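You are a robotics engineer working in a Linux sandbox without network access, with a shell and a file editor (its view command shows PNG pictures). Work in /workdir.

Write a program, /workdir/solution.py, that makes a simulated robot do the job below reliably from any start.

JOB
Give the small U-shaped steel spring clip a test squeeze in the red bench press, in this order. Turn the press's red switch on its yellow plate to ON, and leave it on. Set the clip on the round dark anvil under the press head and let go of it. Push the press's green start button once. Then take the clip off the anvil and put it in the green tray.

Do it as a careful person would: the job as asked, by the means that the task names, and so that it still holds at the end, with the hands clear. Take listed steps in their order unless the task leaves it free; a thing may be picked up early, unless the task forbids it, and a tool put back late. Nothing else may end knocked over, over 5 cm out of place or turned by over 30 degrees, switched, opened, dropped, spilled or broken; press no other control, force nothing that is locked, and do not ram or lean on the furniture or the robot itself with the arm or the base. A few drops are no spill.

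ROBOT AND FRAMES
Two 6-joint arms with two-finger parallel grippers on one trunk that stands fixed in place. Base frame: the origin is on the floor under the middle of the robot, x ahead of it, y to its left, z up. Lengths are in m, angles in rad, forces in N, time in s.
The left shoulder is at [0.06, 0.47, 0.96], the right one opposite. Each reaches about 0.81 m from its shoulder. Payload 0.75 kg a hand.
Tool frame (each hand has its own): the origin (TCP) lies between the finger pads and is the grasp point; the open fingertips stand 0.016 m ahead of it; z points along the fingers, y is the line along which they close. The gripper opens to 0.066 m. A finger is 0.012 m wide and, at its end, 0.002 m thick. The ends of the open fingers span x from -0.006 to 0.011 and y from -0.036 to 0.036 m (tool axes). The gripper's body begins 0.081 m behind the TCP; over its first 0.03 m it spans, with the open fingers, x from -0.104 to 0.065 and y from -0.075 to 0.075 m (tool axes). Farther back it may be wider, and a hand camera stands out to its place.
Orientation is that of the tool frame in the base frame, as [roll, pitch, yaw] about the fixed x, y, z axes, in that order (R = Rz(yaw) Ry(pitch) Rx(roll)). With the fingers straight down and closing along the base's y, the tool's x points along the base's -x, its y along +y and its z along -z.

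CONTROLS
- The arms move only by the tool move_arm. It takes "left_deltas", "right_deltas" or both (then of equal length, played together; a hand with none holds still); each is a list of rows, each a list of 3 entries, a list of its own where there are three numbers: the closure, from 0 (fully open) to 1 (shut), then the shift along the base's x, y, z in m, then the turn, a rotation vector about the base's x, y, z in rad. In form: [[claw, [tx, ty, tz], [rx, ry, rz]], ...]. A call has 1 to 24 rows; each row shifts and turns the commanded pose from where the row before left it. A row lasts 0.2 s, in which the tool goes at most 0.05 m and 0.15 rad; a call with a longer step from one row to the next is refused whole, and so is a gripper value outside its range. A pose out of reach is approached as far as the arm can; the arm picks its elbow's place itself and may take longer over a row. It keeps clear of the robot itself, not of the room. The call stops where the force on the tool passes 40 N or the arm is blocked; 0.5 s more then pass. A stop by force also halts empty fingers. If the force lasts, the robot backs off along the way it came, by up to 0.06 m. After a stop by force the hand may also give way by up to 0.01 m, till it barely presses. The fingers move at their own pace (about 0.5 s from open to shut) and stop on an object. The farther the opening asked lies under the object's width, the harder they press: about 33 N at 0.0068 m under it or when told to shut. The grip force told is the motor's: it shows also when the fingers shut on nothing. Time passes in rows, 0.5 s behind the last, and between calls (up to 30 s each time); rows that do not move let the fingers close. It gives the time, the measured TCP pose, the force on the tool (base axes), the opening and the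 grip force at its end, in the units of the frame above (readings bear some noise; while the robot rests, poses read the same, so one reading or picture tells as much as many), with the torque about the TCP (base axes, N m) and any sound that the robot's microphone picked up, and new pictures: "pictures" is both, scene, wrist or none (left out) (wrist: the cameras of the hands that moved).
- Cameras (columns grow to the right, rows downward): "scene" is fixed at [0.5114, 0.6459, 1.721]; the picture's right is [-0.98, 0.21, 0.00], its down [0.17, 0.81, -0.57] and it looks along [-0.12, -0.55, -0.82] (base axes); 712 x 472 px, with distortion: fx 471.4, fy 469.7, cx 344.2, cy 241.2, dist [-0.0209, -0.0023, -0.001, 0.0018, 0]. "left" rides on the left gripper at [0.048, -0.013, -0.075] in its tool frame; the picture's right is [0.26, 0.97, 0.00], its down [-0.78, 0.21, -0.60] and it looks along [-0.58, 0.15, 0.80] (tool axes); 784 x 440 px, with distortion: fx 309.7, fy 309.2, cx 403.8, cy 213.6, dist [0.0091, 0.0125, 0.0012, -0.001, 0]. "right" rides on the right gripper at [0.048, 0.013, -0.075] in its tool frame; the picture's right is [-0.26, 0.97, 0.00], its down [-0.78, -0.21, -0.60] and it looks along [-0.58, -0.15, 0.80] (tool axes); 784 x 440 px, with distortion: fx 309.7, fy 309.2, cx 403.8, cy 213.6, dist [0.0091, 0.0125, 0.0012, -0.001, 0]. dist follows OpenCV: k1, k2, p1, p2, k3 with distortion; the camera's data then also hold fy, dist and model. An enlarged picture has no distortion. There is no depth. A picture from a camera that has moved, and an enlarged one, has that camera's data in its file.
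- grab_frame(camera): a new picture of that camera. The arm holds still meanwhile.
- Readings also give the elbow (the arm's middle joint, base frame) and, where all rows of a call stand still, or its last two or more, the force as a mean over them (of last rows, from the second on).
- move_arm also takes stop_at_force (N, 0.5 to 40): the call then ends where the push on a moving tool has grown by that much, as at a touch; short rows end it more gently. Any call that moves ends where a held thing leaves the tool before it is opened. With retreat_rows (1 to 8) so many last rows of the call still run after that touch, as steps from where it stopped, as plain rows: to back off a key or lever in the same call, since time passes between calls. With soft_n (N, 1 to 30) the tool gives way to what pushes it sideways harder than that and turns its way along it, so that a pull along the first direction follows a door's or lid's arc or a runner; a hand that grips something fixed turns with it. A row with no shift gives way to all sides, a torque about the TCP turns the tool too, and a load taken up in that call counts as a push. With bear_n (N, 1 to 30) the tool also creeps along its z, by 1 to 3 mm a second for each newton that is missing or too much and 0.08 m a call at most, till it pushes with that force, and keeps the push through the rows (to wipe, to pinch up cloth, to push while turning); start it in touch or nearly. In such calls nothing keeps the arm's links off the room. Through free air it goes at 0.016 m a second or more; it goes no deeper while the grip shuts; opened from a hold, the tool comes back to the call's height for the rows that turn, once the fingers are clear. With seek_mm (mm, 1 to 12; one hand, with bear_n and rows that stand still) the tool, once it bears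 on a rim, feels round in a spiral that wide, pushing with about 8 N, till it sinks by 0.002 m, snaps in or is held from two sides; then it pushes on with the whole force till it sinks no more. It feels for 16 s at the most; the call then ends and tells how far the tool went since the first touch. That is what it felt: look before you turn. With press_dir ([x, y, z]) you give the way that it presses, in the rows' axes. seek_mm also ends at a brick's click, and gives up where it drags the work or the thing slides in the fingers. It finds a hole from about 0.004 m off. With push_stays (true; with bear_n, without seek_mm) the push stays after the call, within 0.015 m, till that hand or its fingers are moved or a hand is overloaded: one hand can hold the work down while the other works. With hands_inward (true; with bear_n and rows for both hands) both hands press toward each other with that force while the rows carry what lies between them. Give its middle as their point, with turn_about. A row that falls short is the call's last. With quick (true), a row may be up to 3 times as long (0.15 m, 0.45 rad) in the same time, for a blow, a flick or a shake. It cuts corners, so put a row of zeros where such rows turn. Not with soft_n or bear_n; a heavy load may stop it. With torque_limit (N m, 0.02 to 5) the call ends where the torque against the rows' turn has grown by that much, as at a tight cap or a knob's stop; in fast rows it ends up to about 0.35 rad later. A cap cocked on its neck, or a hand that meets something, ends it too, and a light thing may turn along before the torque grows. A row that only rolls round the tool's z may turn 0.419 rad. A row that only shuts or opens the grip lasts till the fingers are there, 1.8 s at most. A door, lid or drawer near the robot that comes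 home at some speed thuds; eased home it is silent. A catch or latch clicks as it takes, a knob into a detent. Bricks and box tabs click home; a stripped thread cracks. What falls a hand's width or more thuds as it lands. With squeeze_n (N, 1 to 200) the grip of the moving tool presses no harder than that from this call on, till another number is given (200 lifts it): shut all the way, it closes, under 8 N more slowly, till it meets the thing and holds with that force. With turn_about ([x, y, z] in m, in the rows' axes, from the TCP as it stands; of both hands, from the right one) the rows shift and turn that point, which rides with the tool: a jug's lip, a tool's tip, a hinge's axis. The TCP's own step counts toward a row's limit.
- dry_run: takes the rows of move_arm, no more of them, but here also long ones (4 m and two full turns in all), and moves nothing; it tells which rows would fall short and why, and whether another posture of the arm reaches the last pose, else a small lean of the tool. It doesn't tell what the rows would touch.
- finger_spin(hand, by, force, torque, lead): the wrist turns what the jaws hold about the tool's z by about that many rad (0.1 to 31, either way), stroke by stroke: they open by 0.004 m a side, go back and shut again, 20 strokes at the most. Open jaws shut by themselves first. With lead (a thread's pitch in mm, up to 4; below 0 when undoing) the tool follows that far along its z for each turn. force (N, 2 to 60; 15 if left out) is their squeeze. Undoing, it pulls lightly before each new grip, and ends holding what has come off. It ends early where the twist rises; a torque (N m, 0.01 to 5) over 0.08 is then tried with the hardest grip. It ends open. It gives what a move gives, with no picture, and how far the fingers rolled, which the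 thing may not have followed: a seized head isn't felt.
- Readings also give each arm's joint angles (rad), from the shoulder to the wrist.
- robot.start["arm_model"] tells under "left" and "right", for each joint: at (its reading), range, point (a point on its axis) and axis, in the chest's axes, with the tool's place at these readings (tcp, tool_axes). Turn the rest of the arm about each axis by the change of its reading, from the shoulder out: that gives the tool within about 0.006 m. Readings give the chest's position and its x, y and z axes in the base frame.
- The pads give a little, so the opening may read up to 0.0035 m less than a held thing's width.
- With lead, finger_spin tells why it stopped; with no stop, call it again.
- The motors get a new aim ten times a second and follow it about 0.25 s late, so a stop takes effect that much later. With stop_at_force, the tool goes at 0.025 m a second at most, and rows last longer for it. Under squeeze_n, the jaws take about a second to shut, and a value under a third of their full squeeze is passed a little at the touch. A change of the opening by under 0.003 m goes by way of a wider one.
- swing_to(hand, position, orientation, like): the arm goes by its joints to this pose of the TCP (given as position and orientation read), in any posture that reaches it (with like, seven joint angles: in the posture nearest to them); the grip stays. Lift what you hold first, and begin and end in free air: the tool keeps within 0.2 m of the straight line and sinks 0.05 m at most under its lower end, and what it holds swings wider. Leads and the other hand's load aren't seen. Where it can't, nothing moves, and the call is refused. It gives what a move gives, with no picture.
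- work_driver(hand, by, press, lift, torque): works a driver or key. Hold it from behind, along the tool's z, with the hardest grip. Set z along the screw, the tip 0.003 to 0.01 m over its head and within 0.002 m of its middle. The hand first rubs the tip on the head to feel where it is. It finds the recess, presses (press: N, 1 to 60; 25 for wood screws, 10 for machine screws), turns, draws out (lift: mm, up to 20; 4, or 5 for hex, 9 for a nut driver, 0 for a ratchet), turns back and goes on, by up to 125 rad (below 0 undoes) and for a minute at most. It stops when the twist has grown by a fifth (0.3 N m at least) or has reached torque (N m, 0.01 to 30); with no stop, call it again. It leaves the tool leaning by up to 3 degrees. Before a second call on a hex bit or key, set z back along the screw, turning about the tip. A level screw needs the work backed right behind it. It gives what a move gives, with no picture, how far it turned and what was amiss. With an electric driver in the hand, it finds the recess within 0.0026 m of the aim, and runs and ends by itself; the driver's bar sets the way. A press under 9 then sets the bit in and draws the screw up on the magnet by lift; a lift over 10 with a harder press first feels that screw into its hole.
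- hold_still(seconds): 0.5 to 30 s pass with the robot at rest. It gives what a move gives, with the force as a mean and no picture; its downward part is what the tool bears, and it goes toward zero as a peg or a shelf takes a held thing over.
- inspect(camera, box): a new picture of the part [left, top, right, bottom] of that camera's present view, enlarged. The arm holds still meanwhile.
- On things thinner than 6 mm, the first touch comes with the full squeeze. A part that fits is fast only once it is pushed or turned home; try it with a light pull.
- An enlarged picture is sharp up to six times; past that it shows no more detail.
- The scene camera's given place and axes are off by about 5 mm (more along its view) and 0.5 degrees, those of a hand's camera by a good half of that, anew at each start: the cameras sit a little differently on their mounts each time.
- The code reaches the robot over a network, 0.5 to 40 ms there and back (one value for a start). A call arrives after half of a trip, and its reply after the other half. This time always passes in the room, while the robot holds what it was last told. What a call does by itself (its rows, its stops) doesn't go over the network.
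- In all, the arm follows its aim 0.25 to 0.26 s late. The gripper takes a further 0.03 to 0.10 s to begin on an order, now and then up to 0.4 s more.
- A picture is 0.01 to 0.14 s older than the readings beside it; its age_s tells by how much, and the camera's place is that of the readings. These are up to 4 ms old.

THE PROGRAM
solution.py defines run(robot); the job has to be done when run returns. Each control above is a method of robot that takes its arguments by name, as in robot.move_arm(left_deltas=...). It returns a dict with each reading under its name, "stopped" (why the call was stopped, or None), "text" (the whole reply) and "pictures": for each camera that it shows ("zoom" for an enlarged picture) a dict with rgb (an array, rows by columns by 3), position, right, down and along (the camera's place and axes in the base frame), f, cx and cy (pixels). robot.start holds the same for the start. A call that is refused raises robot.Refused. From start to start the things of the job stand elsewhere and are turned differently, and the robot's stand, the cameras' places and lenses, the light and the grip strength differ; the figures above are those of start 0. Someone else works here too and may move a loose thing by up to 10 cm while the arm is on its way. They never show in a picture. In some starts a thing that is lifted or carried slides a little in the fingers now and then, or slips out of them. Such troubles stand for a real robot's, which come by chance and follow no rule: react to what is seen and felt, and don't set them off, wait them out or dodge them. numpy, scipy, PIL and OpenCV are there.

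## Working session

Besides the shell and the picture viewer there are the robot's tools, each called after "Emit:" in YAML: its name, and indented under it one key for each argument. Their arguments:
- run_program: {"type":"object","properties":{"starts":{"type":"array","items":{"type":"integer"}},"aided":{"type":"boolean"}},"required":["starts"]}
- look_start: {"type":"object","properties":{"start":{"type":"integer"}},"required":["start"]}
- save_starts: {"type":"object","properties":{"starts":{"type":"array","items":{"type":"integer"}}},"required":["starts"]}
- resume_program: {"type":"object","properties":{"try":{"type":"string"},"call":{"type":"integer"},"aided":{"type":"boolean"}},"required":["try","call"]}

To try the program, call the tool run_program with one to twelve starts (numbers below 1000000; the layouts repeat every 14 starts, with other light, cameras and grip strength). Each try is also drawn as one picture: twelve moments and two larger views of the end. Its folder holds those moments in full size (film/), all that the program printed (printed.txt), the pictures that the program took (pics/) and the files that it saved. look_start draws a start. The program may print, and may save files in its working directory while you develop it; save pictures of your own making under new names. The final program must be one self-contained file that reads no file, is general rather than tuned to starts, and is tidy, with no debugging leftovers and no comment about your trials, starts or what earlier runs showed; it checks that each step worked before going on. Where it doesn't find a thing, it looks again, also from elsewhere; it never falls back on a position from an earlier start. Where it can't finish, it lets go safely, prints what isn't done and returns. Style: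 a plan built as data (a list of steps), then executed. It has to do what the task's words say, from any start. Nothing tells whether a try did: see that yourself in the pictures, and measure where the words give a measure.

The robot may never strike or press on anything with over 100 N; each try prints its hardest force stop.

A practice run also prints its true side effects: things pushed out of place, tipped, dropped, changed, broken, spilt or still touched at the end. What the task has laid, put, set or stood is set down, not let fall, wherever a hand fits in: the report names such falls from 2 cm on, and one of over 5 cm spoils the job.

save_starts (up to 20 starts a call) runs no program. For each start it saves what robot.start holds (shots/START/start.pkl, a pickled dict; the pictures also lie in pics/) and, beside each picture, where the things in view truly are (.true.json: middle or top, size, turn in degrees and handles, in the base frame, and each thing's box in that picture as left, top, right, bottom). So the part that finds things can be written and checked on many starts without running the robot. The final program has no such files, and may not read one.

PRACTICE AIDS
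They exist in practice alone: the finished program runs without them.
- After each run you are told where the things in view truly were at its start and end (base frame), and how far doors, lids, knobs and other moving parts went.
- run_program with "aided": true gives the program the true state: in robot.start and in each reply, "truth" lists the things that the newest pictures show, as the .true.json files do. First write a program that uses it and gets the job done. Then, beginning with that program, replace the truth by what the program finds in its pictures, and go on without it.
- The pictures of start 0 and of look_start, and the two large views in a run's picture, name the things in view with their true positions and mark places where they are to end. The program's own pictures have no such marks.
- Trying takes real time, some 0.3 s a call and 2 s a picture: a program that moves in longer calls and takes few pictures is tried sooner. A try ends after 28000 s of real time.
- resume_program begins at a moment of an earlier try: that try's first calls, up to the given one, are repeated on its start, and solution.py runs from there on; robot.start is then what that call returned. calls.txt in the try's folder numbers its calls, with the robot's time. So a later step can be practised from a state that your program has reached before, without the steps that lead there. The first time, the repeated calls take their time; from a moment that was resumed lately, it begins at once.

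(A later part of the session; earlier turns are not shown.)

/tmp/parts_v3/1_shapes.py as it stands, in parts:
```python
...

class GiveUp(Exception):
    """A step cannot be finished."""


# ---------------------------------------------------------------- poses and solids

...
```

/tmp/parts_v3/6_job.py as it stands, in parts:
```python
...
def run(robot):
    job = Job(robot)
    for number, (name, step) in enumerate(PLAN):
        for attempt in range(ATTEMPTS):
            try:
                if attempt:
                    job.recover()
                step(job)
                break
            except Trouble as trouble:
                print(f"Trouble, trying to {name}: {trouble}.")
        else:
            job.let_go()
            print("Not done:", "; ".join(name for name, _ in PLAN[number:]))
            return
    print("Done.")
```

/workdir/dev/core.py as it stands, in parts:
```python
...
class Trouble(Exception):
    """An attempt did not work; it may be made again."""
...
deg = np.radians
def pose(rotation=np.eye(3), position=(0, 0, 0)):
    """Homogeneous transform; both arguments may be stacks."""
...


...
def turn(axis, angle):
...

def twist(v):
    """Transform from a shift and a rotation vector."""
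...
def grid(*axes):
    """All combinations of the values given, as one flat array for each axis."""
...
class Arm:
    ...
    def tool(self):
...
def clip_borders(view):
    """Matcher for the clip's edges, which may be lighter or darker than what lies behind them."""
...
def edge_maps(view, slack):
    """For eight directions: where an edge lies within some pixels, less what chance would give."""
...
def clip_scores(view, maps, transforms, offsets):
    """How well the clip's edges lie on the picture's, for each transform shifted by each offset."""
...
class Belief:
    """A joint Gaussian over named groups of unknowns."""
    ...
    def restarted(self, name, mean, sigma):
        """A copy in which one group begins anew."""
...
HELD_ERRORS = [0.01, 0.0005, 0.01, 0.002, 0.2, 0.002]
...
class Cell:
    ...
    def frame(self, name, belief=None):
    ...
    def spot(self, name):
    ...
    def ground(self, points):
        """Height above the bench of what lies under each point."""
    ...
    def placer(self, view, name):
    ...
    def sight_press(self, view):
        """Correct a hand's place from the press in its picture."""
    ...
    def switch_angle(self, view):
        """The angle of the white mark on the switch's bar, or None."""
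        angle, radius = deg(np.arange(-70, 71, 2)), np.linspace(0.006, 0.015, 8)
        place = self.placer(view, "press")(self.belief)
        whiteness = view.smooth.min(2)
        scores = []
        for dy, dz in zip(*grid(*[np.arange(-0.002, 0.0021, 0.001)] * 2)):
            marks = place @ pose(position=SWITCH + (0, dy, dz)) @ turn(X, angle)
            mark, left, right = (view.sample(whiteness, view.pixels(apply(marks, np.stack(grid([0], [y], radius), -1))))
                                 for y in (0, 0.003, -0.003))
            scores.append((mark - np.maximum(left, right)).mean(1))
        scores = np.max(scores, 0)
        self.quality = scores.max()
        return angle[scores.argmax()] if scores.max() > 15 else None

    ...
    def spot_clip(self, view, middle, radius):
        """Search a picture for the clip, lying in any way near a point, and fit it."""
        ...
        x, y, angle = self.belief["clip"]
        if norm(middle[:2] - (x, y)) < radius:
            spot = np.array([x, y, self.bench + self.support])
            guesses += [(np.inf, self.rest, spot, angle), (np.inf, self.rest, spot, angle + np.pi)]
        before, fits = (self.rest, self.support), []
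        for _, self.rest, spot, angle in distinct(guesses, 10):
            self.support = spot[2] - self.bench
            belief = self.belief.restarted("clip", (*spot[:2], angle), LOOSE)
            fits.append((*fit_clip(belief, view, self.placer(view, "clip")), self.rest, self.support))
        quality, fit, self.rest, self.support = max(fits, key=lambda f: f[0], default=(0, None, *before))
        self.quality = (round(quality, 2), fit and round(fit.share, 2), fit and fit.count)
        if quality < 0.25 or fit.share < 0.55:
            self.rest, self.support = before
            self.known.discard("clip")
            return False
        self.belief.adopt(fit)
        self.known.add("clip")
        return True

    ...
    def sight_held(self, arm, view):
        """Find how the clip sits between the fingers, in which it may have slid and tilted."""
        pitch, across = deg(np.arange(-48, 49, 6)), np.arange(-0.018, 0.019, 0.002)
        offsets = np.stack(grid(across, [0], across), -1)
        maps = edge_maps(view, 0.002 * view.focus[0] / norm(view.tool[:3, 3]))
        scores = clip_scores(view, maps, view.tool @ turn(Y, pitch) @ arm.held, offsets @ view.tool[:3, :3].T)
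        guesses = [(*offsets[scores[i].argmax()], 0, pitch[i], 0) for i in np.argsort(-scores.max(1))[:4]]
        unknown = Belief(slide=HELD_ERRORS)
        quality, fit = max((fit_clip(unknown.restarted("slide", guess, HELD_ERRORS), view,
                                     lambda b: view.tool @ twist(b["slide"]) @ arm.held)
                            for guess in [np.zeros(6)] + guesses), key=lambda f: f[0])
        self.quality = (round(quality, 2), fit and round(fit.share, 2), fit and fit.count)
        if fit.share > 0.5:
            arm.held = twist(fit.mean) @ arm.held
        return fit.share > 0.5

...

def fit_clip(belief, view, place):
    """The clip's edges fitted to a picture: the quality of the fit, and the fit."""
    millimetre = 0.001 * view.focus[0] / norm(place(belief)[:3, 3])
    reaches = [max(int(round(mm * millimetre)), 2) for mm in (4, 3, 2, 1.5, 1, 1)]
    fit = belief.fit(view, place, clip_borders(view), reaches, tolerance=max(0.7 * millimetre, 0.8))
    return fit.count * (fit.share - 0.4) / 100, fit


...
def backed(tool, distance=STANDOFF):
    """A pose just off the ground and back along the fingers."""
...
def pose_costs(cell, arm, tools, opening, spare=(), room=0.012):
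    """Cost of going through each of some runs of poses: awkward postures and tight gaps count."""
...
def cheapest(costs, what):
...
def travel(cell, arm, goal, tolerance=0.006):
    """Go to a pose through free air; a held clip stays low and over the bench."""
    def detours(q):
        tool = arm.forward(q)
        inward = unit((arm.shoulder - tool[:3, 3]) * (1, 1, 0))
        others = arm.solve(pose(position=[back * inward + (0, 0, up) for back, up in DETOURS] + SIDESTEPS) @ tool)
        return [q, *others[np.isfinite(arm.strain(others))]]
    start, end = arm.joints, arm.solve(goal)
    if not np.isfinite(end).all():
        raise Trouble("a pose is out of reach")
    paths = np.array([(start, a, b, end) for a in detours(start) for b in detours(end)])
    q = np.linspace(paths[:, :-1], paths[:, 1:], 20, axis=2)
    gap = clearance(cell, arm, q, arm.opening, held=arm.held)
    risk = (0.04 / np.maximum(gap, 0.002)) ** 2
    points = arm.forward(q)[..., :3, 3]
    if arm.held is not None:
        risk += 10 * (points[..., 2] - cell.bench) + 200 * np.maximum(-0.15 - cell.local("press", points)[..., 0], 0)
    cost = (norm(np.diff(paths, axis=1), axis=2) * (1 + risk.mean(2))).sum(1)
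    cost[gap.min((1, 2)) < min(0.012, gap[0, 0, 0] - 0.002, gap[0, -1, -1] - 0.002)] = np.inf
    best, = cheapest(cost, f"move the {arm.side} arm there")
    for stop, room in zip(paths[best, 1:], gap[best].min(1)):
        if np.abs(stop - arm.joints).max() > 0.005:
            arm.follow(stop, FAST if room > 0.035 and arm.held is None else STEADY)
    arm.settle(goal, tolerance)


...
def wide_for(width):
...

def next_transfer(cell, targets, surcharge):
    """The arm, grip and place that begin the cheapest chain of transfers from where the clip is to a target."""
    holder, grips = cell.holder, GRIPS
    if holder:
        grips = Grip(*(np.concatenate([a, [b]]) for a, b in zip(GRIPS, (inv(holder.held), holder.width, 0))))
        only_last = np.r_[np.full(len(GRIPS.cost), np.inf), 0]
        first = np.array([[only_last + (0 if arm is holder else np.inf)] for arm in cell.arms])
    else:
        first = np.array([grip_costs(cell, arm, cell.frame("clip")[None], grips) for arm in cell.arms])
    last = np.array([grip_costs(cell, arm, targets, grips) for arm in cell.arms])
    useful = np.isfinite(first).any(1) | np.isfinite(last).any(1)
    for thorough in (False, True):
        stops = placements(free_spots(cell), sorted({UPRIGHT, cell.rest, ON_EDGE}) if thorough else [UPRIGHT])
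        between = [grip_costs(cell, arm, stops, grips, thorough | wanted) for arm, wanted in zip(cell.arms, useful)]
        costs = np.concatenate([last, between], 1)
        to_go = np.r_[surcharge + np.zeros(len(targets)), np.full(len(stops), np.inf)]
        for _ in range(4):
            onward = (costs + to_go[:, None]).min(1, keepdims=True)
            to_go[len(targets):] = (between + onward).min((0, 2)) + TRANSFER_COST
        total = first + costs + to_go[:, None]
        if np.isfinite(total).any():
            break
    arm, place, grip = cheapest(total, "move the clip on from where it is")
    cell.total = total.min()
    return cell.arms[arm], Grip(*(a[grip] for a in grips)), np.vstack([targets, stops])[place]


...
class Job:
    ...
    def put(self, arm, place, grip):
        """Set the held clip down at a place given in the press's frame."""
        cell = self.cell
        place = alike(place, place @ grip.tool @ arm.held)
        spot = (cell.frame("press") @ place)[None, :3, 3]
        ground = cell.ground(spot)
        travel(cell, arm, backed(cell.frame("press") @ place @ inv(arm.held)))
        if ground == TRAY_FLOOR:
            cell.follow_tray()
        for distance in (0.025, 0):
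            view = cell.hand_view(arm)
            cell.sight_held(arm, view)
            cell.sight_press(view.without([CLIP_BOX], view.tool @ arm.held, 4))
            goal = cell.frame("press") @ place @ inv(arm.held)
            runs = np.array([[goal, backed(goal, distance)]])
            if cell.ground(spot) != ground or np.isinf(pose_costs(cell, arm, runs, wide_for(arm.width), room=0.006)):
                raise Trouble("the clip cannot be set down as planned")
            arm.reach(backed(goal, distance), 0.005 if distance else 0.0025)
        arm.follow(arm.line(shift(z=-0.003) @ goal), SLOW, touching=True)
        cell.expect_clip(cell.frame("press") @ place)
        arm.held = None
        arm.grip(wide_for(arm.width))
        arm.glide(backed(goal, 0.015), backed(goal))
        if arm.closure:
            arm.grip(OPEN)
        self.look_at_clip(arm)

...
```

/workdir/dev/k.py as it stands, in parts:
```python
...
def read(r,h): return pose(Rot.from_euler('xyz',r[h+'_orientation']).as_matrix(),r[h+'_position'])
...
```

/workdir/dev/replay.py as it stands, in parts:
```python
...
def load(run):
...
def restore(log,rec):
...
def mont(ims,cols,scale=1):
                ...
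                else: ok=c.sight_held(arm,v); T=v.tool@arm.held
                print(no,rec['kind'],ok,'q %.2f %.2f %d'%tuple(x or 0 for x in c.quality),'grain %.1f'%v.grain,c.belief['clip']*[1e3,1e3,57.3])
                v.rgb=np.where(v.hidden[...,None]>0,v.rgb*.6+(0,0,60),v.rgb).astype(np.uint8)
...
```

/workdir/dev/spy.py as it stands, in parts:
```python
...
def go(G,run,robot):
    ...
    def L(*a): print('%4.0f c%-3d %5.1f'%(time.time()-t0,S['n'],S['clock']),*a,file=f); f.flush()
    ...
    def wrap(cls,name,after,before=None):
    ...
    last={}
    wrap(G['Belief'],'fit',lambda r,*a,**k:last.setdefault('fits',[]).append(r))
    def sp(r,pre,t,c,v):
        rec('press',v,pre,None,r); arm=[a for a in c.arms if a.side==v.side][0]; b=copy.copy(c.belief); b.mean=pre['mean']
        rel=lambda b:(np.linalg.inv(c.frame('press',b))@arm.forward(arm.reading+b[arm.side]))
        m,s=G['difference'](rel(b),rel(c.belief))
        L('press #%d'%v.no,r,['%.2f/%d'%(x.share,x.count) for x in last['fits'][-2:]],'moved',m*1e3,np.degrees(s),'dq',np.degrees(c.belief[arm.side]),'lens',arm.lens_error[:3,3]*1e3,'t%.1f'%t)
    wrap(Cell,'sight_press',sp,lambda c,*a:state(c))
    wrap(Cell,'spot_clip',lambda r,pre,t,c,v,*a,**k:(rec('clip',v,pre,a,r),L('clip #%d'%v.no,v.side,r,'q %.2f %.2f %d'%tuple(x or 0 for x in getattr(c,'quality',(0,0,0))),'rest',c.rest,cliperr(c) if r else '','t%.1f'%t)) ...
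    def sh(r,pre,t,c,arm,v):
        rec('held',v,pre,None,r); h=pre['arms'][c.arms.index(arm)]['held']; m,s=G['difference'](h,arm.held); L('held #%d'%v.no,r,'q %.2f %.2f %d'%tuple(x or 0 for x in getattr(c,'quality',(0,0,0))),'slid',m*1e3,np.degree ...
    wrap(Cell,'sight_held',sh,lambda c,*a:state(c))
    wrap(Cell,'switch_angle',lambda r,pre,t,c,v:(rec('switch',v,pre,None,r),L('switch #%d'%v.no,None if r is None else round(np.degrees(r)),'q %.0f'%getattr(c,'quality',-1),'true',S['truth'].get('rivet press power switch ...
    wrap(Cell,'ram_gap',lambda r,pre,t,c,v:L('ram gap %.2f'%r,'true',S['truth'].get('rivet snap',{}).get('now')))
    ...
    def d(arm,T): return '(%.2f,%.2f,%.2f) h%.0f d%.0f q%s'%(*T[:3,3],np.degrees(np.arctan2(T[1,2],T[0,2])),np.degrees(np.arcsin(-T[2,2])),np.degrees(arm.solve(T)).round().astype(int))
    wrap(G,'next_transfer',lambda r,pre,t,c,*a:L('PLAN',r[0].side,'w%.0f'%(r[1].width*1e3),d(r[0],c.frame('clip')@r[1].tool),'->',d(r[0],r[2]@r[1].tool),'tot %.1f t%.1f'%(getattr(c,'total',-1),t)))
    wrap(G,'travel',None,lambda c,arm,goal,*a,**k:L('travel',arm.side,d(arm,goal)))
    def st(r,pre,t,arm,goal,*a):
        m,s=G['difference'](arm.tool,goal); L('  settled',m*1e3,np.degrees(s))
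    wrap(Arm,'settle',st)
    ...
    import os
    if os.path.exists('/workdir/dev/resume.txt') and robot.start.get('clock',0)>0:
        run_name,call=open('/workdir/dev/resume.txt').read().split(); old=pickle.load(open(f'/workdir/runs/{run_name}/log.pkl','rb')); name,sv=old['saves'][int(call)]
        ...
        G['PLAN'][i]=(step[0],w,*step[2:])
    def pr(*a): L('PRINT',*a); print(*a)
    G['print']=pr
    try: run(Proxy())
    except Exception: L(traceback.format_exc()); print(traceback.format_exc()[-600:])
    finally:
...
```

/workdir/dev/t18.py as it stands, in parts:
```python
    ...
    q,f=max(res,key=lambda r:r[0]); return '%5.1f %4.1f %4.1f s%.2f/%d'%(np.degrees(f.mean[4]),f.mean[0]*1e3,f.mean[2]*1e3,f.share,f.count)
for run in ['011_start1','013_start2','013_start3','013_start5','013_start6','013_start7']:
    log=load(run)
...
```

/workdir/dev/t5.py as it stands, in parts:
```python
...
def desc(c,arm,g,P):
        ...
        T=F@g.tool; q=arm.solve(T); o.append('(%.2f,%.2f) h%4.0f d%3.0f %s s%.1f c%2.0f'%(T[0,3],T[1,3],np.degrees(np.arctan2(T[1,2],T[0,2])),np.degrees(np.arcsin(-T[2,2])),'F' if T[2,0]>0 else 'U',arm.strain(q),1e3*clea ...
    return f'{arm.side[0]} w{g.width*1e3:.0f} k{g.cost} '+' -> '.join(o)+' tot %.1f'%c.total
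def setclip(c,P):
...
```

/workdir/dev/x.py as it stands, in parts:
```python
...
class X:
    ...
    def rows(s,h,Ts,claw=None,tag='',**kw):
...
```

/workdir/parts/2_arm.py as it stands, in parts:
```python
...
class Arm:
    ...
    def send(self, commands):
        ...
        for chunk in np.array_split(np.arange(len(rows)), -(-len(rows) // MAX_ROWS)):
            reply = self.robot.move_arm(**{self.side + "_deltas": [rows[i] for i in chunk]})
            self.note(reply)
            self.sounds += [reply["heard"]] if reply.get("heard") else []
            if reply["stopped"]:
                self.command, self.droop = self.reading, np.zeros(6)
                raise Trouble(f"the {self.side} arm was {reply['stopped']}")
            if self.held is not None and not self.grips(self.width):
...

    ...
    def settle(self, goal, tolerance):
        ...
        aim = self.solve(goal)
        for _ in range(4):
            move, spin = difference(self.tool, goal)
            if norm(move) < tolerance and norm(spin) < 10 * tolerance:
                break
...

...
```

```bash
cd /workdir && cat > dev/ed.py <<'EOF'
def sub(f,a,b):
    s=open(f).read(); assert s.count(a)==1,(f,a,s.count(a)); open(f,'w').write(s.replace(a,b))
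EOF
python3 - <<'EOF'
import sys; sys.path.insert(0,'/workdir/dev')
from ed import sub
f='parts/4_cell.py'
sub(f,'''        pitch, across = deg(np.arange(-48, 49, 6)), np.arange(-0.018, 0.019, 0.002)
        offsets = np.stack(grid(across, [0], across), -1)
        maps = edge_maps(view, 0.002 * view.focus[0] / norm(view.tool[:3, 3]))
        scores = clip_scores(view, maps, view.tool @ turn(Y, pitch) @ arm.held, offsets @ view.tool[:3, :3].T)
        guesses = [(*offsets[scores[i].argmax()], 0, pitch[i], 0) for i in np.argsort(-scores.max(1))[:4]]
        unknown = Belief(slide=HELD_ERRORS)
        quality, fit = max((fit_clip(unknown.restarted("slide", guess, HELD_ERRORS), view,
                                     lambda b: view.tool @ twist(b["slide"]) @ arm.held)
                            for guess in [np.zeros(6)] + guesses), key=lambda f: f[0])
        self.quality = (round(quality, 2), fit and round(fit.share, 2), fit and fit.count)
''','''        tilt, across = deg(np.arange(-48, 49, 3)), np.arange(-0.018, 0.019, 0.0015)
        offsets = np.stack(grid(across, [0], across), -1)
        maps = edge_maps(view, 0.0015 * view.focus[0] / norm(view.tool[:3, 3]))
        scores = clip_scores(view, maps, view.tool @ turn(Y, tilt) @ arm.held, offsets @ view.tool[:3, :3].T)
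        guesses = [(*offsets[scores[i].argmax()], 0, tilt[i], 0) for i in np.argsort(-scores.max(1))[:16]]
        unknown = Belief(slide=HELD_ERRORS)
        fits = [fit_clip(unknown.restarted("slide", guess, HELD_ERRORS), view,
                         lambda b: view.tool @ twist(b["slide"]) @ arm.held, 1.5) for guess in [np.zeros(6)] + guesses]
        fit = max(fits, key=lambda f: quality(f) - 0.3 * abs(f.mean[4]))
''')
sub(f,'''            fits.append((*fit_clip(belief, view, self.placer(view, "clip")), self.rest, self.support))
        quality, fit, self.rest, self.support = max(fits, key=lambda f: f[0], default=(0, None, *before))
        self.quality = (round(quality, 2), fit and round(fit.share, 2), fit and fit.count)
        if quality < 0.25 or fit.share < 0.55:
''','''            fits.append((fit_clip(belief, view, self.placer(view, "clip"), 4), self.rest, self.support))
        fit, self.rest, self.support = max(fits, key=lambda f: quality(f[0]), default=(None, *before))
        if not fits or quality(fit) < 0.25 or fit.share < 0.55:
''')
sub(f,'''def fit_clip(belief, view, place):
    """The clip's edges fitted to a picture: the quality of the fit, and the fit."""
    millimetre = 0.001 * view.focus[0] / norm(place(belief)[:3, 3])
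    reaches = [max(int(round(mm * millimetre)), 2) for mm in (4, 3, 2, 1.5, 1, 1)]
    fit = belief.fit(view, place, clip_borders(view), reaches, tolerance=max(0.7 * millimetre, 0.8))
    return fit.count * (fit.share - 0.4) / 100, fit
''','''def fit_clip(belief, view, place, slack):
    """The clip's edges fitted to a picture, from up to so many millimetres off."""
    millimetre = 0.001 * view.focus[0] / norm(place(belief)[:3, 3])
    reaches = [max(int(round(mm * millimetre)), 2) for mm in (*np.geomspace(slack, 1, 5), 1)]
    return belief.fit(view, place, clip_borders(view), reaches, tolerance=max(0.7 * millimetre, 0.8))


def quality(fit):
    return fit.count * (fit.share - 0.4) / 100
''')
sub(f,'''        self.quality = scores.max()
''','')
f='parts/5_plan.py'
sub(f,'''    cost[gap.min((1, 2)) < min(0.012, gap[0, 0, 0] - 0.002, gap[0, -1, -1] - 0.002)] = np.inf
''','''    for least, penalty in ((0.012, 1000), (0.002, np.inf)):
        cost[gap.min((1, 2)) < min(least, gap[0, 0, 0] - 0.002, gap[0, -1, -1] - 0.002)] += penalty
''')
sub(f,'''def next_transfer(''','''def setting_down(cell, arm, place):
    """The tool's pose that puts the held clip at a place. The clip may lean a little where the hand needs the room."""
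    lean, middle = deg(np.arange(-10, 11, 2)), pose(position=arm.held[:3, 3])
    tools = place @ inv(arm.held) @ middle @ turn(Y, lean) @ inv(middle)
    runs = np.stack([tools, backed(tools, 0.025)], 1)
    best, = cheapest(pose_costs(cell, arm, runs, wide_for(arm.width), room=0.006) + 100 * lean ** 2,
                     "set the clip down as it is held")
    return tools[best]


def next_transfer(''')
sub(f,'''    cell.total = total.min()
''','')
f='parts/6_job.py'
sub(f,'''            goal = cell.frame("press") @ place @ inv(arm.held)
            runs = np.array([[goal, backed(goal, distance)]])
            if cell.ground(spot) != ground or np.isinf(pose_costs(cell, arm, runs, wide_for(arm.width), room=0.006)):
                raise Trouble("the clip cannot be set down as planned")
''','''            if cell.ground(spot) != ground:
                raise Trouble("the tray has been moved")
            goal = setting_down(cell, arm, cell.frame("press") @ place)
''')
f='dev/spy.py'
sub(f,'''    wrap(Cell,'spot_clip',''','''    def q(c):
        fs=last.pop('cfits',[]); f=max(fs,key=G['quality']) if fs else None
        return 'q %.2f %.2f %d'%((G['quality'](f),f.share,f.count) if f else (0,0,0))
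    wrap(G,'fit_clip',lambda r,*a,**k:last.setdefault('cfits',[]).append(r))
    wrap(G,'cheapest',lambda r,pre,t,costs,what:last.__setitem__('total',np.min(costs)))
    wrap(Cell,'spot_clip',''')
s=open(f).read().replace("""'q %.2f %.2f %d'%tuple(x or 0 for x in getattr(c,'quality',(0,0,0)))""","q(c)").replace("getattr(c,'total',-1)","last['total']").replace("""'q %.0f'%getattr(c,'quality',-1),""",""); open(f,'w').write(s)
EOF
sed -i "s/'q %.2f %.2f %d'%tuple(x or 0 for x in c.quality),//" dev/replay.py; sed -i "s/+' tot %.1f'%c.total//" dev/t5.py; bash dev/build.sh foot.py; grep -n "quality" dev/*.py | grep -v "core.py" | cut -c1-120
```

```text
dev/spy.py:54:        fs=last.pop('cfits',[]); f=max(fs,key=G['quality']) if fs else None
dev/spy.py:55:        return 'q %.2f %.2f %d'%((G['quality'](f),f.share,f.count) if f else (0,0,0))
dev/t3.py:9:        print(i,d,ok,'q %.2f %.2f %d'%tuple(x or 0 for x in c.quality),'grain %.1f'%v.grain,c.rest,(c.frame(
```

```bash
cd /workdir && cat > dev/t19.py <<'EOF'
from replay import *
import re
ims=[]
for run in ['011_start0','011_start1','013_start2','013_start3','013_start5','013_start6','013_start7']:
    log=load(run); txt=open(f'/workdir/runs/{run}/log.txt').read(); txt=txt[txt.index('===== push'):txt.index('===== put')]
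    nos=[int(n) for n in re.findall(r'press #(\d+).*\n.*ram gap',txt)]
    print(run,nos,re.findall(r'ram gap.*',txt))
    for no in nos[:1]:
        rec=[r for r in log['recs'] if r['no']==no][0]
        c,v,arm=restore(log,rec); c.sight_press(v); old=c.spot('clip').copy()
        fits=[]; fc=core.fit_clip
        def w(*a): r=fc(*a); fits.append(r); return r
        core.fit_clip=w
        ok=c.spot_clip(v,old,0.024); core.fit_clip=fc; f=max(fits,key=quality)
        print('  ',ok,'%.2f %.2f %d'%(quality(f),f.share,f.count),c.rest,(c.spot('clip')-old)*1e3)
        ims.append(Image.fromarray(v.rgb))
mont(ims,3,.6)
EOF
export OMP_NUM_THREADS=1; time python3 dev/t19.py
```

```text
011_start0 [] []
011_start1 [] []
013_start2 [31, 32, 33] ['ram gap 1.00 true 0.0', 'ram gap 0.00 true 0.0523', 'ram gap 1.00 true 0.0']
   True 0.42 0.63 181 0 [-13.6   0.3  -0. ]
013_start3 [27, 28, 29] ['ram gap 1.00 true 0.0', 'ram gap 0.00 true 0.0523', 'ram gap 1.00 true 0.0']
   True 0.54 0.69 183 0 [-14.   -0.6  -0. ]
013_start5 [25, 26, 27] ['ram gap 1.00 true 0.0', 'ram gap 0.00 true 0.0523', 'ram gap 1.00 true 0.0']
   True 0.38 0.60 188 0 [-10.4   0.3  -0. ]
013_start6 [16, 17, 18] ['ram gap 0.20 true 0.0', 'ram gap 0.00 true 0.0523', 'ram gap 0.18 true 0.0']
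   True 0.44 0.72 139 0 [-0.8 -7.1 -0. ]
013_start7 [22, 23, 24] ['ram gap 1.00 true 0.0', 'ram gap 0.00 true 0.0523', 'ram gap 1.00 true 0.0']
   True 0.50 0.70 167 0 [-16.2   1.3  -0. ]
real	0m10.892s
user	0m10.072s
sys	0m0.875s
```

View /tmp/v.png

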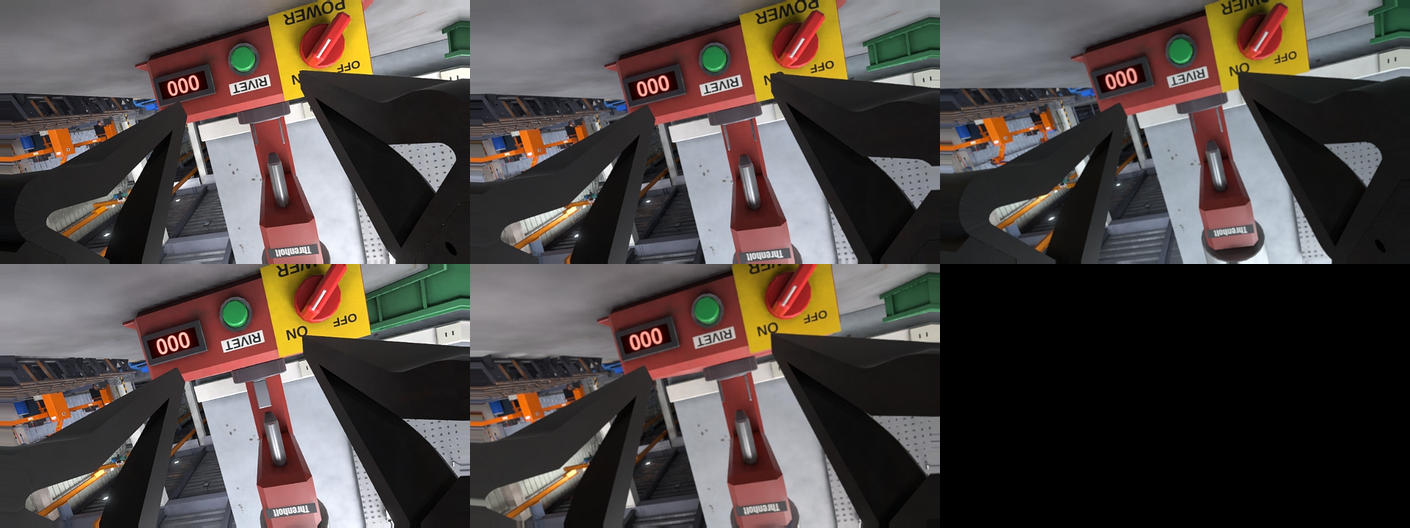

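```bash
cd /workdir && python3 - <<'EOF'
import sys; sys.path.insert(0,'/workdir/dev')
from ed import sub
f='parts/1_shapes.py'
sub(f,'''class GiveUp(Exception):
    """A step cannot be finished."""


''','')
f='parts/2_arm.py'
sub(f,'''            reply = self.robot.move_arm(**{self.side + "_deltas": [rows[i] for i in chunk]})
''','''            try:
                reply = self.robot.move_arm(**{self.side + "_deltas": [rows[i] for i in chunk]})
            except self.robot.Refused as refusal:
                self.command = self.reading - self.droop
                raise Trouble(f"a move was refused ({refusal})") from None
''')
f='parts/6_job.py'
sub(f,'''        for _ in range(4):
            self.robot.hold_still(seconds=5)
''','''        for seconds in (10, 5, 5):
            self.robot.hold_still(seconds=seconds)
''')
sub(f,'''            except Trouble as trouble:
                print(''','''            except Exception as trouble:
                print(''')
f='dev/spy.py'
sub(f,'''    def pr(*a): L('PRINT',*a); print(*a)''','''    def pr(*a):
        import sys
        L('PRINT',*a); print(*a); e=sys.exc_info()[1]
        if e is not None and not isinstance(e,G['Trouble']): L(traceback.format_exc()); print('BUG',traceback.format_exc()[-400:])''')
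EOF
bash dev/build.sh foot.py; ls dev/resume.txt
```

```text
ls: cannot access 'dev/resume.txt': No such file or directory
```

Emit:
run_program:
  starts: [4,8,9,10,11,12,13]
  aided: true

```text
start 4: the program ran to its end; ended at 368 s after 152 calls; force stops 0; side effects: none; picture: runs/014_start4/film.png
truly, at the start (base frame, m): rivet press power switch middle [0.297, -0.155, 0.9], turned to 0.0 degrees (shut 0.0, open 90.0); u-shaped spacer middle [0.384, 0.006, 0.881], turned 113.0 degrees; rivet anvil top [0.41, -0.22, 0.96], turned -90.0 degrees; rivet press start button middle [0.303, -0.225, 0.893], slid to -0.0 (shut 0.0, open 0.004); kit tray top [0.576, 0.252, 0.864], turned -167.0 degrees; rivet snap middle [0.41, -0.22, 1.101], slid to 0.0 (shut 0.0, open 0.054); oil dip pot middle [0.649, 0.6, 0.905], turned -90.0 degrees; kit tray middle [0.576, 0.252, 0.895], turned -167.0 degrees; paint rag middle [0.323, 0.822, 0.878]
truly, at the end (base frame, m): rivet press power switch middle [0.297, -0.155, 0.9], turned to 90.0 degrees (shut 0.0, open 90.0); u-shaped spacer middle [0.573, 0.248, 0.885], turned 163.0 degrees; rivet anvil top [0.41, -0.22, 0.96], turned -90.0 degrees; rivet press start button middle [0.303, -0.225, 0.893], slid to -0.0 (shut 0.0, open 0.004); kit tray top [0.576, 0.252, 0.864], turned -167.0 degrees; rivet snap middle [0.41, -0.22, 1.101], slid to 0.0 (shut 0.0, open 0.054)
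truly, parts that move: rivet press power switch turns from 0 (shut) to 90 (open) degrees: 0 at the start, 0 to 90 on the way, 90 at the end; rivet press start button slides from 0 (shut) to 4 (open) mm: -0 at the start, -0 to 4 on the way, -0 at the end; rivet snap slides from 0 (shut) to 54 (open) mm: 0 at the start, 0 to 52.3 on the way, 0 at the end; hinge leaves drawer slides from 0 (shut) to 368 (open) mm: 0 at the start, 0 to 0 on the way, 0 at the end; u bolts drawer slides from 0 (shut) to 368 (open) mm: 0 at the start, 0 to 0 on the way, 0 at the end
Done.

start 8: the program ran to its end; ended at 324 s after 133 calls; force stops 0; side effects: none; picture: runs/014_start8/film.png
truly, at the start (base frame, m): rivet press power switch middle [0.447, -0.005, 0.9], turned to 0.0 degrees (shut 0.0, open 90.0); u-shaped spacer middle [0.46, 0.218, 0.881], turned -1.0 degrees; rivet anvil top [0.56, -0.07, 0.96], turned -90.0 degrees; rivet press start button middle [0.453, -0.075, 0.893], slid to -0.0 (shut 0.0, open 0.004); kit tray top [0.604, 0.487, 0.864], turned -116.0 degrees; rivet snap middle [0.56, -0.07, 1.101], slid to 0.0 (shut 0.0, open 0.054)
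truly, at the end (base frame, m): rivet press power switch middle [0.447, -0.005, 0.9], turned to 90.0 degrees (shut 0.0, open 90.0); u-shaped spacer middle [0.6, 0.493, 0.885], turned 4.0 degrees; rivet anvil top [0.56, -0.07, 0.96], turned -90.0 degrees; rivet press start button middle [0.453, -0.075, 0.893], slid to -0.0 (shut 0.0, open 0.004); kit tray top [0.604, 0.487, 0.864], turned -117.0 degrees
truly, parts that move: rivet press power switch turns from 0 (shut) to 90 (open) degrees: 0 at the start, 0 to 90 on the way, 90 at the end; rivet press start button slides from 0 (shut) to 4 (open) mm: -0 at the start, -0 to 4 on the way, -0 at the end; rivet snap slides from 0 (shut) to 54 (open) mm: 0 at the start, 0 to 52.3 on the way, 0 at the end; hinge leaves drawer slides from 0 (shut) to 368 (open) mm: 0 at the start, 0 to 0 on the way, 0 at the end; u bolts drawer slides from 0 (shut) to 368 (open) mm: 0 at the start, 0 to 0 on the way, 0 at the end
Done.

start 9: the program ran to its end; ended at 316 s after 136 calls; force stops 0; side effects: none; picture: runs/014_start9/film.png
truly, at the start (base frame, m): rivet press power switch middle [0.397, -0.055, 0.9], turned to 0.0 degrees (shut 0.0, open 90.0); u-shaped spacer middle [0.458, 0.084, 0.881], turned 132.0 degrees; rivet anvil top [0.51, -0.12, 0.96], turned -90.0 degrees; rivet press start button middle [0.403, -0.125, 0.893], slid to -0.0 (shut 0.0, open 0.004); kit tray top [0.737, 0.316, 0.864], turned 146.0 degrees; rivet snap middle [0.51, -0.12, 1.101], slid to 0.0 (shut 0.0, open 0.054)
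truly, at the end (base frame, m): rivet press power switch middle [0.397, -0.055, 0.9], turned to 90.0 degrees (shut 0.0, open 90.0); u-shaped spacer middle [0.739, 0.317, 0.885], turned 146.0 degrees; rivet anvil top [0.51, -0.12, 0.96], turned -90.0 degrees; rivet press start button middle [0.403, -0.125, 0.893], slid to -0.0 (shut 0.0, open 0.004); kit tray top [0.737, 0.316, 0.864], turned 146.0 degrees; rivet snap middle [0.51, -0.12, 1.101], slid to 0.0 (shut 0.0, open 0.054)
truly, parts that move: rivet press power switch turns from 0 (shut) to 90 (open) degrees: 0 at the start, 0 to 90 on the way, 90 at the end; rivet press start button slides from 0 (shut) to 4 (open) mm: -0 at the start, -0 to 4 on the way, -0 at the end; rivet snap slides from 0 (shut) to 54 (open) mm: 0 at the start, 0 to 52.3 on the way, 0 at the end; hinge leaves drawer slides from 0 (shut) to 368 (open) mm: 0 at the start, 0 to 0 on the way, 0 at the end; u bolts drawer slides from 0 (shut) to 368 (open) mm: 0 at the start, 0 to 0 on the way, 0 at the end
Done.

start 10: the program ran to its end; ended at 334 s after 147 calls; force stops 0; side effects: none; picture: runs/014_start10/film.png
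truly, at the start (base frame, m): rivet press power switch middle [0.397, -0.155, 0.9], turned to 0.0 degrees (shut 0.0, open 90.0); u-shaped spacer middle [0.38, 0.179, 0.881], turned -69.0 degrees; rivet anvil top [0.51, -0.22, 0.96], turned -90.0 degrees; rivet press start button middle [0.403, -0.225, 0.893], slid to -0.0 (shut 0.0, open 0.004); kit tray top [0.757, 0.294, 0.864], turned -54.0 degrees; rivet snap middle [0.51, -0.22, 1.101], slid to 0.0 (shut 0.0, open 0.054)
truly, at the end (base frame, m): rivet press power switch middle [0.397, -0.155, 0.9], turned to 90.0 degrees (shut 0.0, open 90.0); u-shaped spacer middle [0.76, 0.295, 0.885], turned -24.0 degrees; rivet anvil top [0.51, -0.22, 0.96], turned -90.0 degrees; kit tray top [0.757, 0.294, 0.864], turned -54.0 degrees; rivet snap middle [0.51, -0.22, 1.101], slid to 0.0 (shut 0.0, open 0.054)
truly, parts that move: rivet press power switch turns from 0 (shut) to 90 (open) degrees: 0 at the start, 0 to 90 on the way, 90 at the end; rivet press start button slides from 0 (shut) to 4 (open) mm: -0 at the start, -0 to 4 on the way, -0 at the end; rivet snap slides from 0 (shut) to 54 (open) mm: 0 at the start, 0 to 52.3 on the way, 0 at the end; hinge leaves drawer slides from 0 (shut) to 368 (open) mm: 0 at the start, 0 to 0 on the way, 0 at the end; u bolts drawer slides from 0 (shut) to 368 (open) mm: 0 at the start, 0 to 0 on the way, 0 at the end
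Done.

start 11: the program ran to its end; ended at 303 s after 138 calls; force stops 0; side effects: none; picture: runs/014_start11/film.png
truly, at the start (base frame, m): rivet press power switch middle [0.397, -0.105, 0.9], turned to 0.0 degrees (shut 0.0, open 90.0); u-shaped spacer middle [0.563, 0.146, 0.881], turned -26.0 degrees; rivet anvil top [0.51, -0.17, 0.96], turned -90.0 degrees; rivet press start button middle [0.403, -0.175, 0.893], slid to -0.0 (shut 0.0, open 0.004); kit tray top [0.773, 0.32, 0.864], turned 0.0 degrees; rivet snap middle [0.51, -0.17, 1.101], slid to 0.0 (shut 0.0, open 0.054)
truly, at the end (base frame, m): rivet press power switch middle [0.397, -0.105, 0.9], turned to 90.0 degrees (shut 0.0, open 90.0); u-shaped spacer middle [0.693, 0.326, 0.885], turned -1.0 degrees; rivet anvil top [0.51, -0.17, 0.96], turned -90.0 degrees; rivet press start button middle [0.403, -0.175, 0.893], slid to -0.0 (shut 0.0, open 0.004); kit tray top [0.773, 0.32, 0.864], turned 0.0 degrees; rivet snap middle [0.51, -0.17, 1.101], slid to 0.0 (shut 0.0, open 0.054)
truly, parts that move: rivet press power switch turns from 0 (shut) to 90 (open) degrees: 0 at the start, 0 to 90 on the way, 90 at the end; rivet press start button slides from 0 (shut) to 4 (open) mm: -0 at the start, -0 to 4 on the way, -0 at the end; rivet snap slides from 0 (shut) to 54 (open) mm: 0 at the start, 0 to 52.3 on the way, 0 at the end; hinge leaves drawer slides from 0 (shut) to 368 (open) mm: 0 at the start, 0 to 0 on the way, 0 at the end; u bolts drawer slides from 0 (shut) to 368 (open) mm: 0 at the start, 0 to 0 on the way, 0 at the end
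Done.

start 12: the program ran to its end; ended at 306 s after 132 calls; force stops 0; side effects: none; picture: runs/014_start12/film.png
truly, at the start (base frame, m): rivet press power switch middle [0.397, -0.155, 0.9], turned to 0.0 degrees (shut 0.0, open 90.0); u-shaped spacer middle [0.508, -0.041, 0.881], turned -50.0 degrees; rivet anvil top [0.51, -0.22, 0.96], turned -90.0 degrees; rivet press start button middle [0.403, -0.225, 0.893], slid to -0.0 (shut 0.0, open 0.004); kit tray top [0.544, 0.201, 0.864], turned 51.0 degrees; rivet snap middle [0.51, -0.22, 1.101], slid to 0.0 (shut 0.0, open 0.054); kit tray middle [0.544, 0.201, 0.895], turned 51.0 degrees
truly, at the end (base frame, m): rivet press power switch middle [0.397, -0.155, 0.9], turned to 90.0 degrees (shut 0.0, open 90.0); u-shaped spacer middle [0.547, 0.198, 0.885], turned -38.0 degrees; rivet anvil top [0.51, -0.22, 0.96], turned -90.0 degrees; rivet press start button middle [0.403, -0.225, 0.893], slid to -0.0 (shut 0.0, open 0.004); kit tray top [0.544, 0.201, 0.864], turned 51.0 degrees; rivet snap middle [0.51, -0.22, 1.101], slid to 0.0 (shut 0.0, open 0.054)
truly, parts that move: rivet press power switch turns from 0 (shut) to 90 (open) degrees: 0 at the start, 0 to 90 on the way, 90 at the end; rivet press start button slides from 0 (shut) to 4 (open) mm: -0 at the start, -0 to 4 on the way, -0 at the end; rivet snap slides from 0 (shut) to 54 (open) mm: 0 at the start, 0 to 52.3 on the way, 0 at the end; hinge leaves drawer slides from 0 (shut) to 368 (open) mm: 0 at the start, 0 to 0 on the way, 0 at the end; u bolts drawer slides from 0 (shut) to 368 (open) mm: 0 at the start, 0 to 0 on the way, 0 at the end
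Done.

start 13: the program ran to its end; ended at 401 s after 164 calls; force stops 0; side effects: none; picture: runs/014_start13/film.png
truly, at the start (base frame, m): rivet press power switch middle [0.397, -0.055, 0.9], turned to 0.0 degrees (shut 0.0, open 90.0); u-shaped spacer middle [0.362, 0.175, 0.881], turned -116.0 degrees; rivet anvil top [0.51, -0.12, 0.96], turned -90.0 degrees; rivet press start button middle [0.403, -0.125, 0.893], slid to -0.0 (shut 0.0, open 0.004); kit tray top [0.64, 0.369, 0.864], turned 97.0 degrees; rivet snap middle [0.51, -0.12, 1.101], slid to 0.0 (shut 0.0, open 0.054)
truly, at the end (base frame, m): rivet press power switch middle [0.397, -0.055, 0.9], turned to 90.0 degrees (shut 0.0, open 90.0); u-shaped spacer middle [0.642, 0.367, 0.885], turned 171.0 degrees; rivet anvil top [0.51, -0.12, 0.96], turned -90.0 degrees; rivet press start button middle [0.403, -0.125, 0.893], slid to -0.0 (shut 0.0, open 0.004); kit tray top [0.64, 0.369, 0.864], turned 97.0 degrees
truly, parts that move: rivet press power switch turns from 0 (shut) to 90 (open) degrees: 0 at the start, 0 to 90 on the way, 90 at the end; rivet press start button slides from 0 (shut) to 4 (open) mm: -0 at the start, -0 to 4 on the way, -0 at the end; rivet snap slides from 0 (shut) to 54 (open) mm: 0 at the start, 0 to 52.3 on the way, 0 at the end; hinge leaves drawer slides from 0 (shut) to 368 (open) mm: 0 at the start, 0 to 0 on the way, 0 at the end; u bolts drawer slides from 0 (shut) to 368 (open) mm: 0 at the start, 0 to 0 on the way, 0 at the end
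Trouble, trying to put the clip in the tray: the left arm was stopped in row 11 (left hand): the held thing left the tool; the commanded pose is now the measured one.
Done.
```

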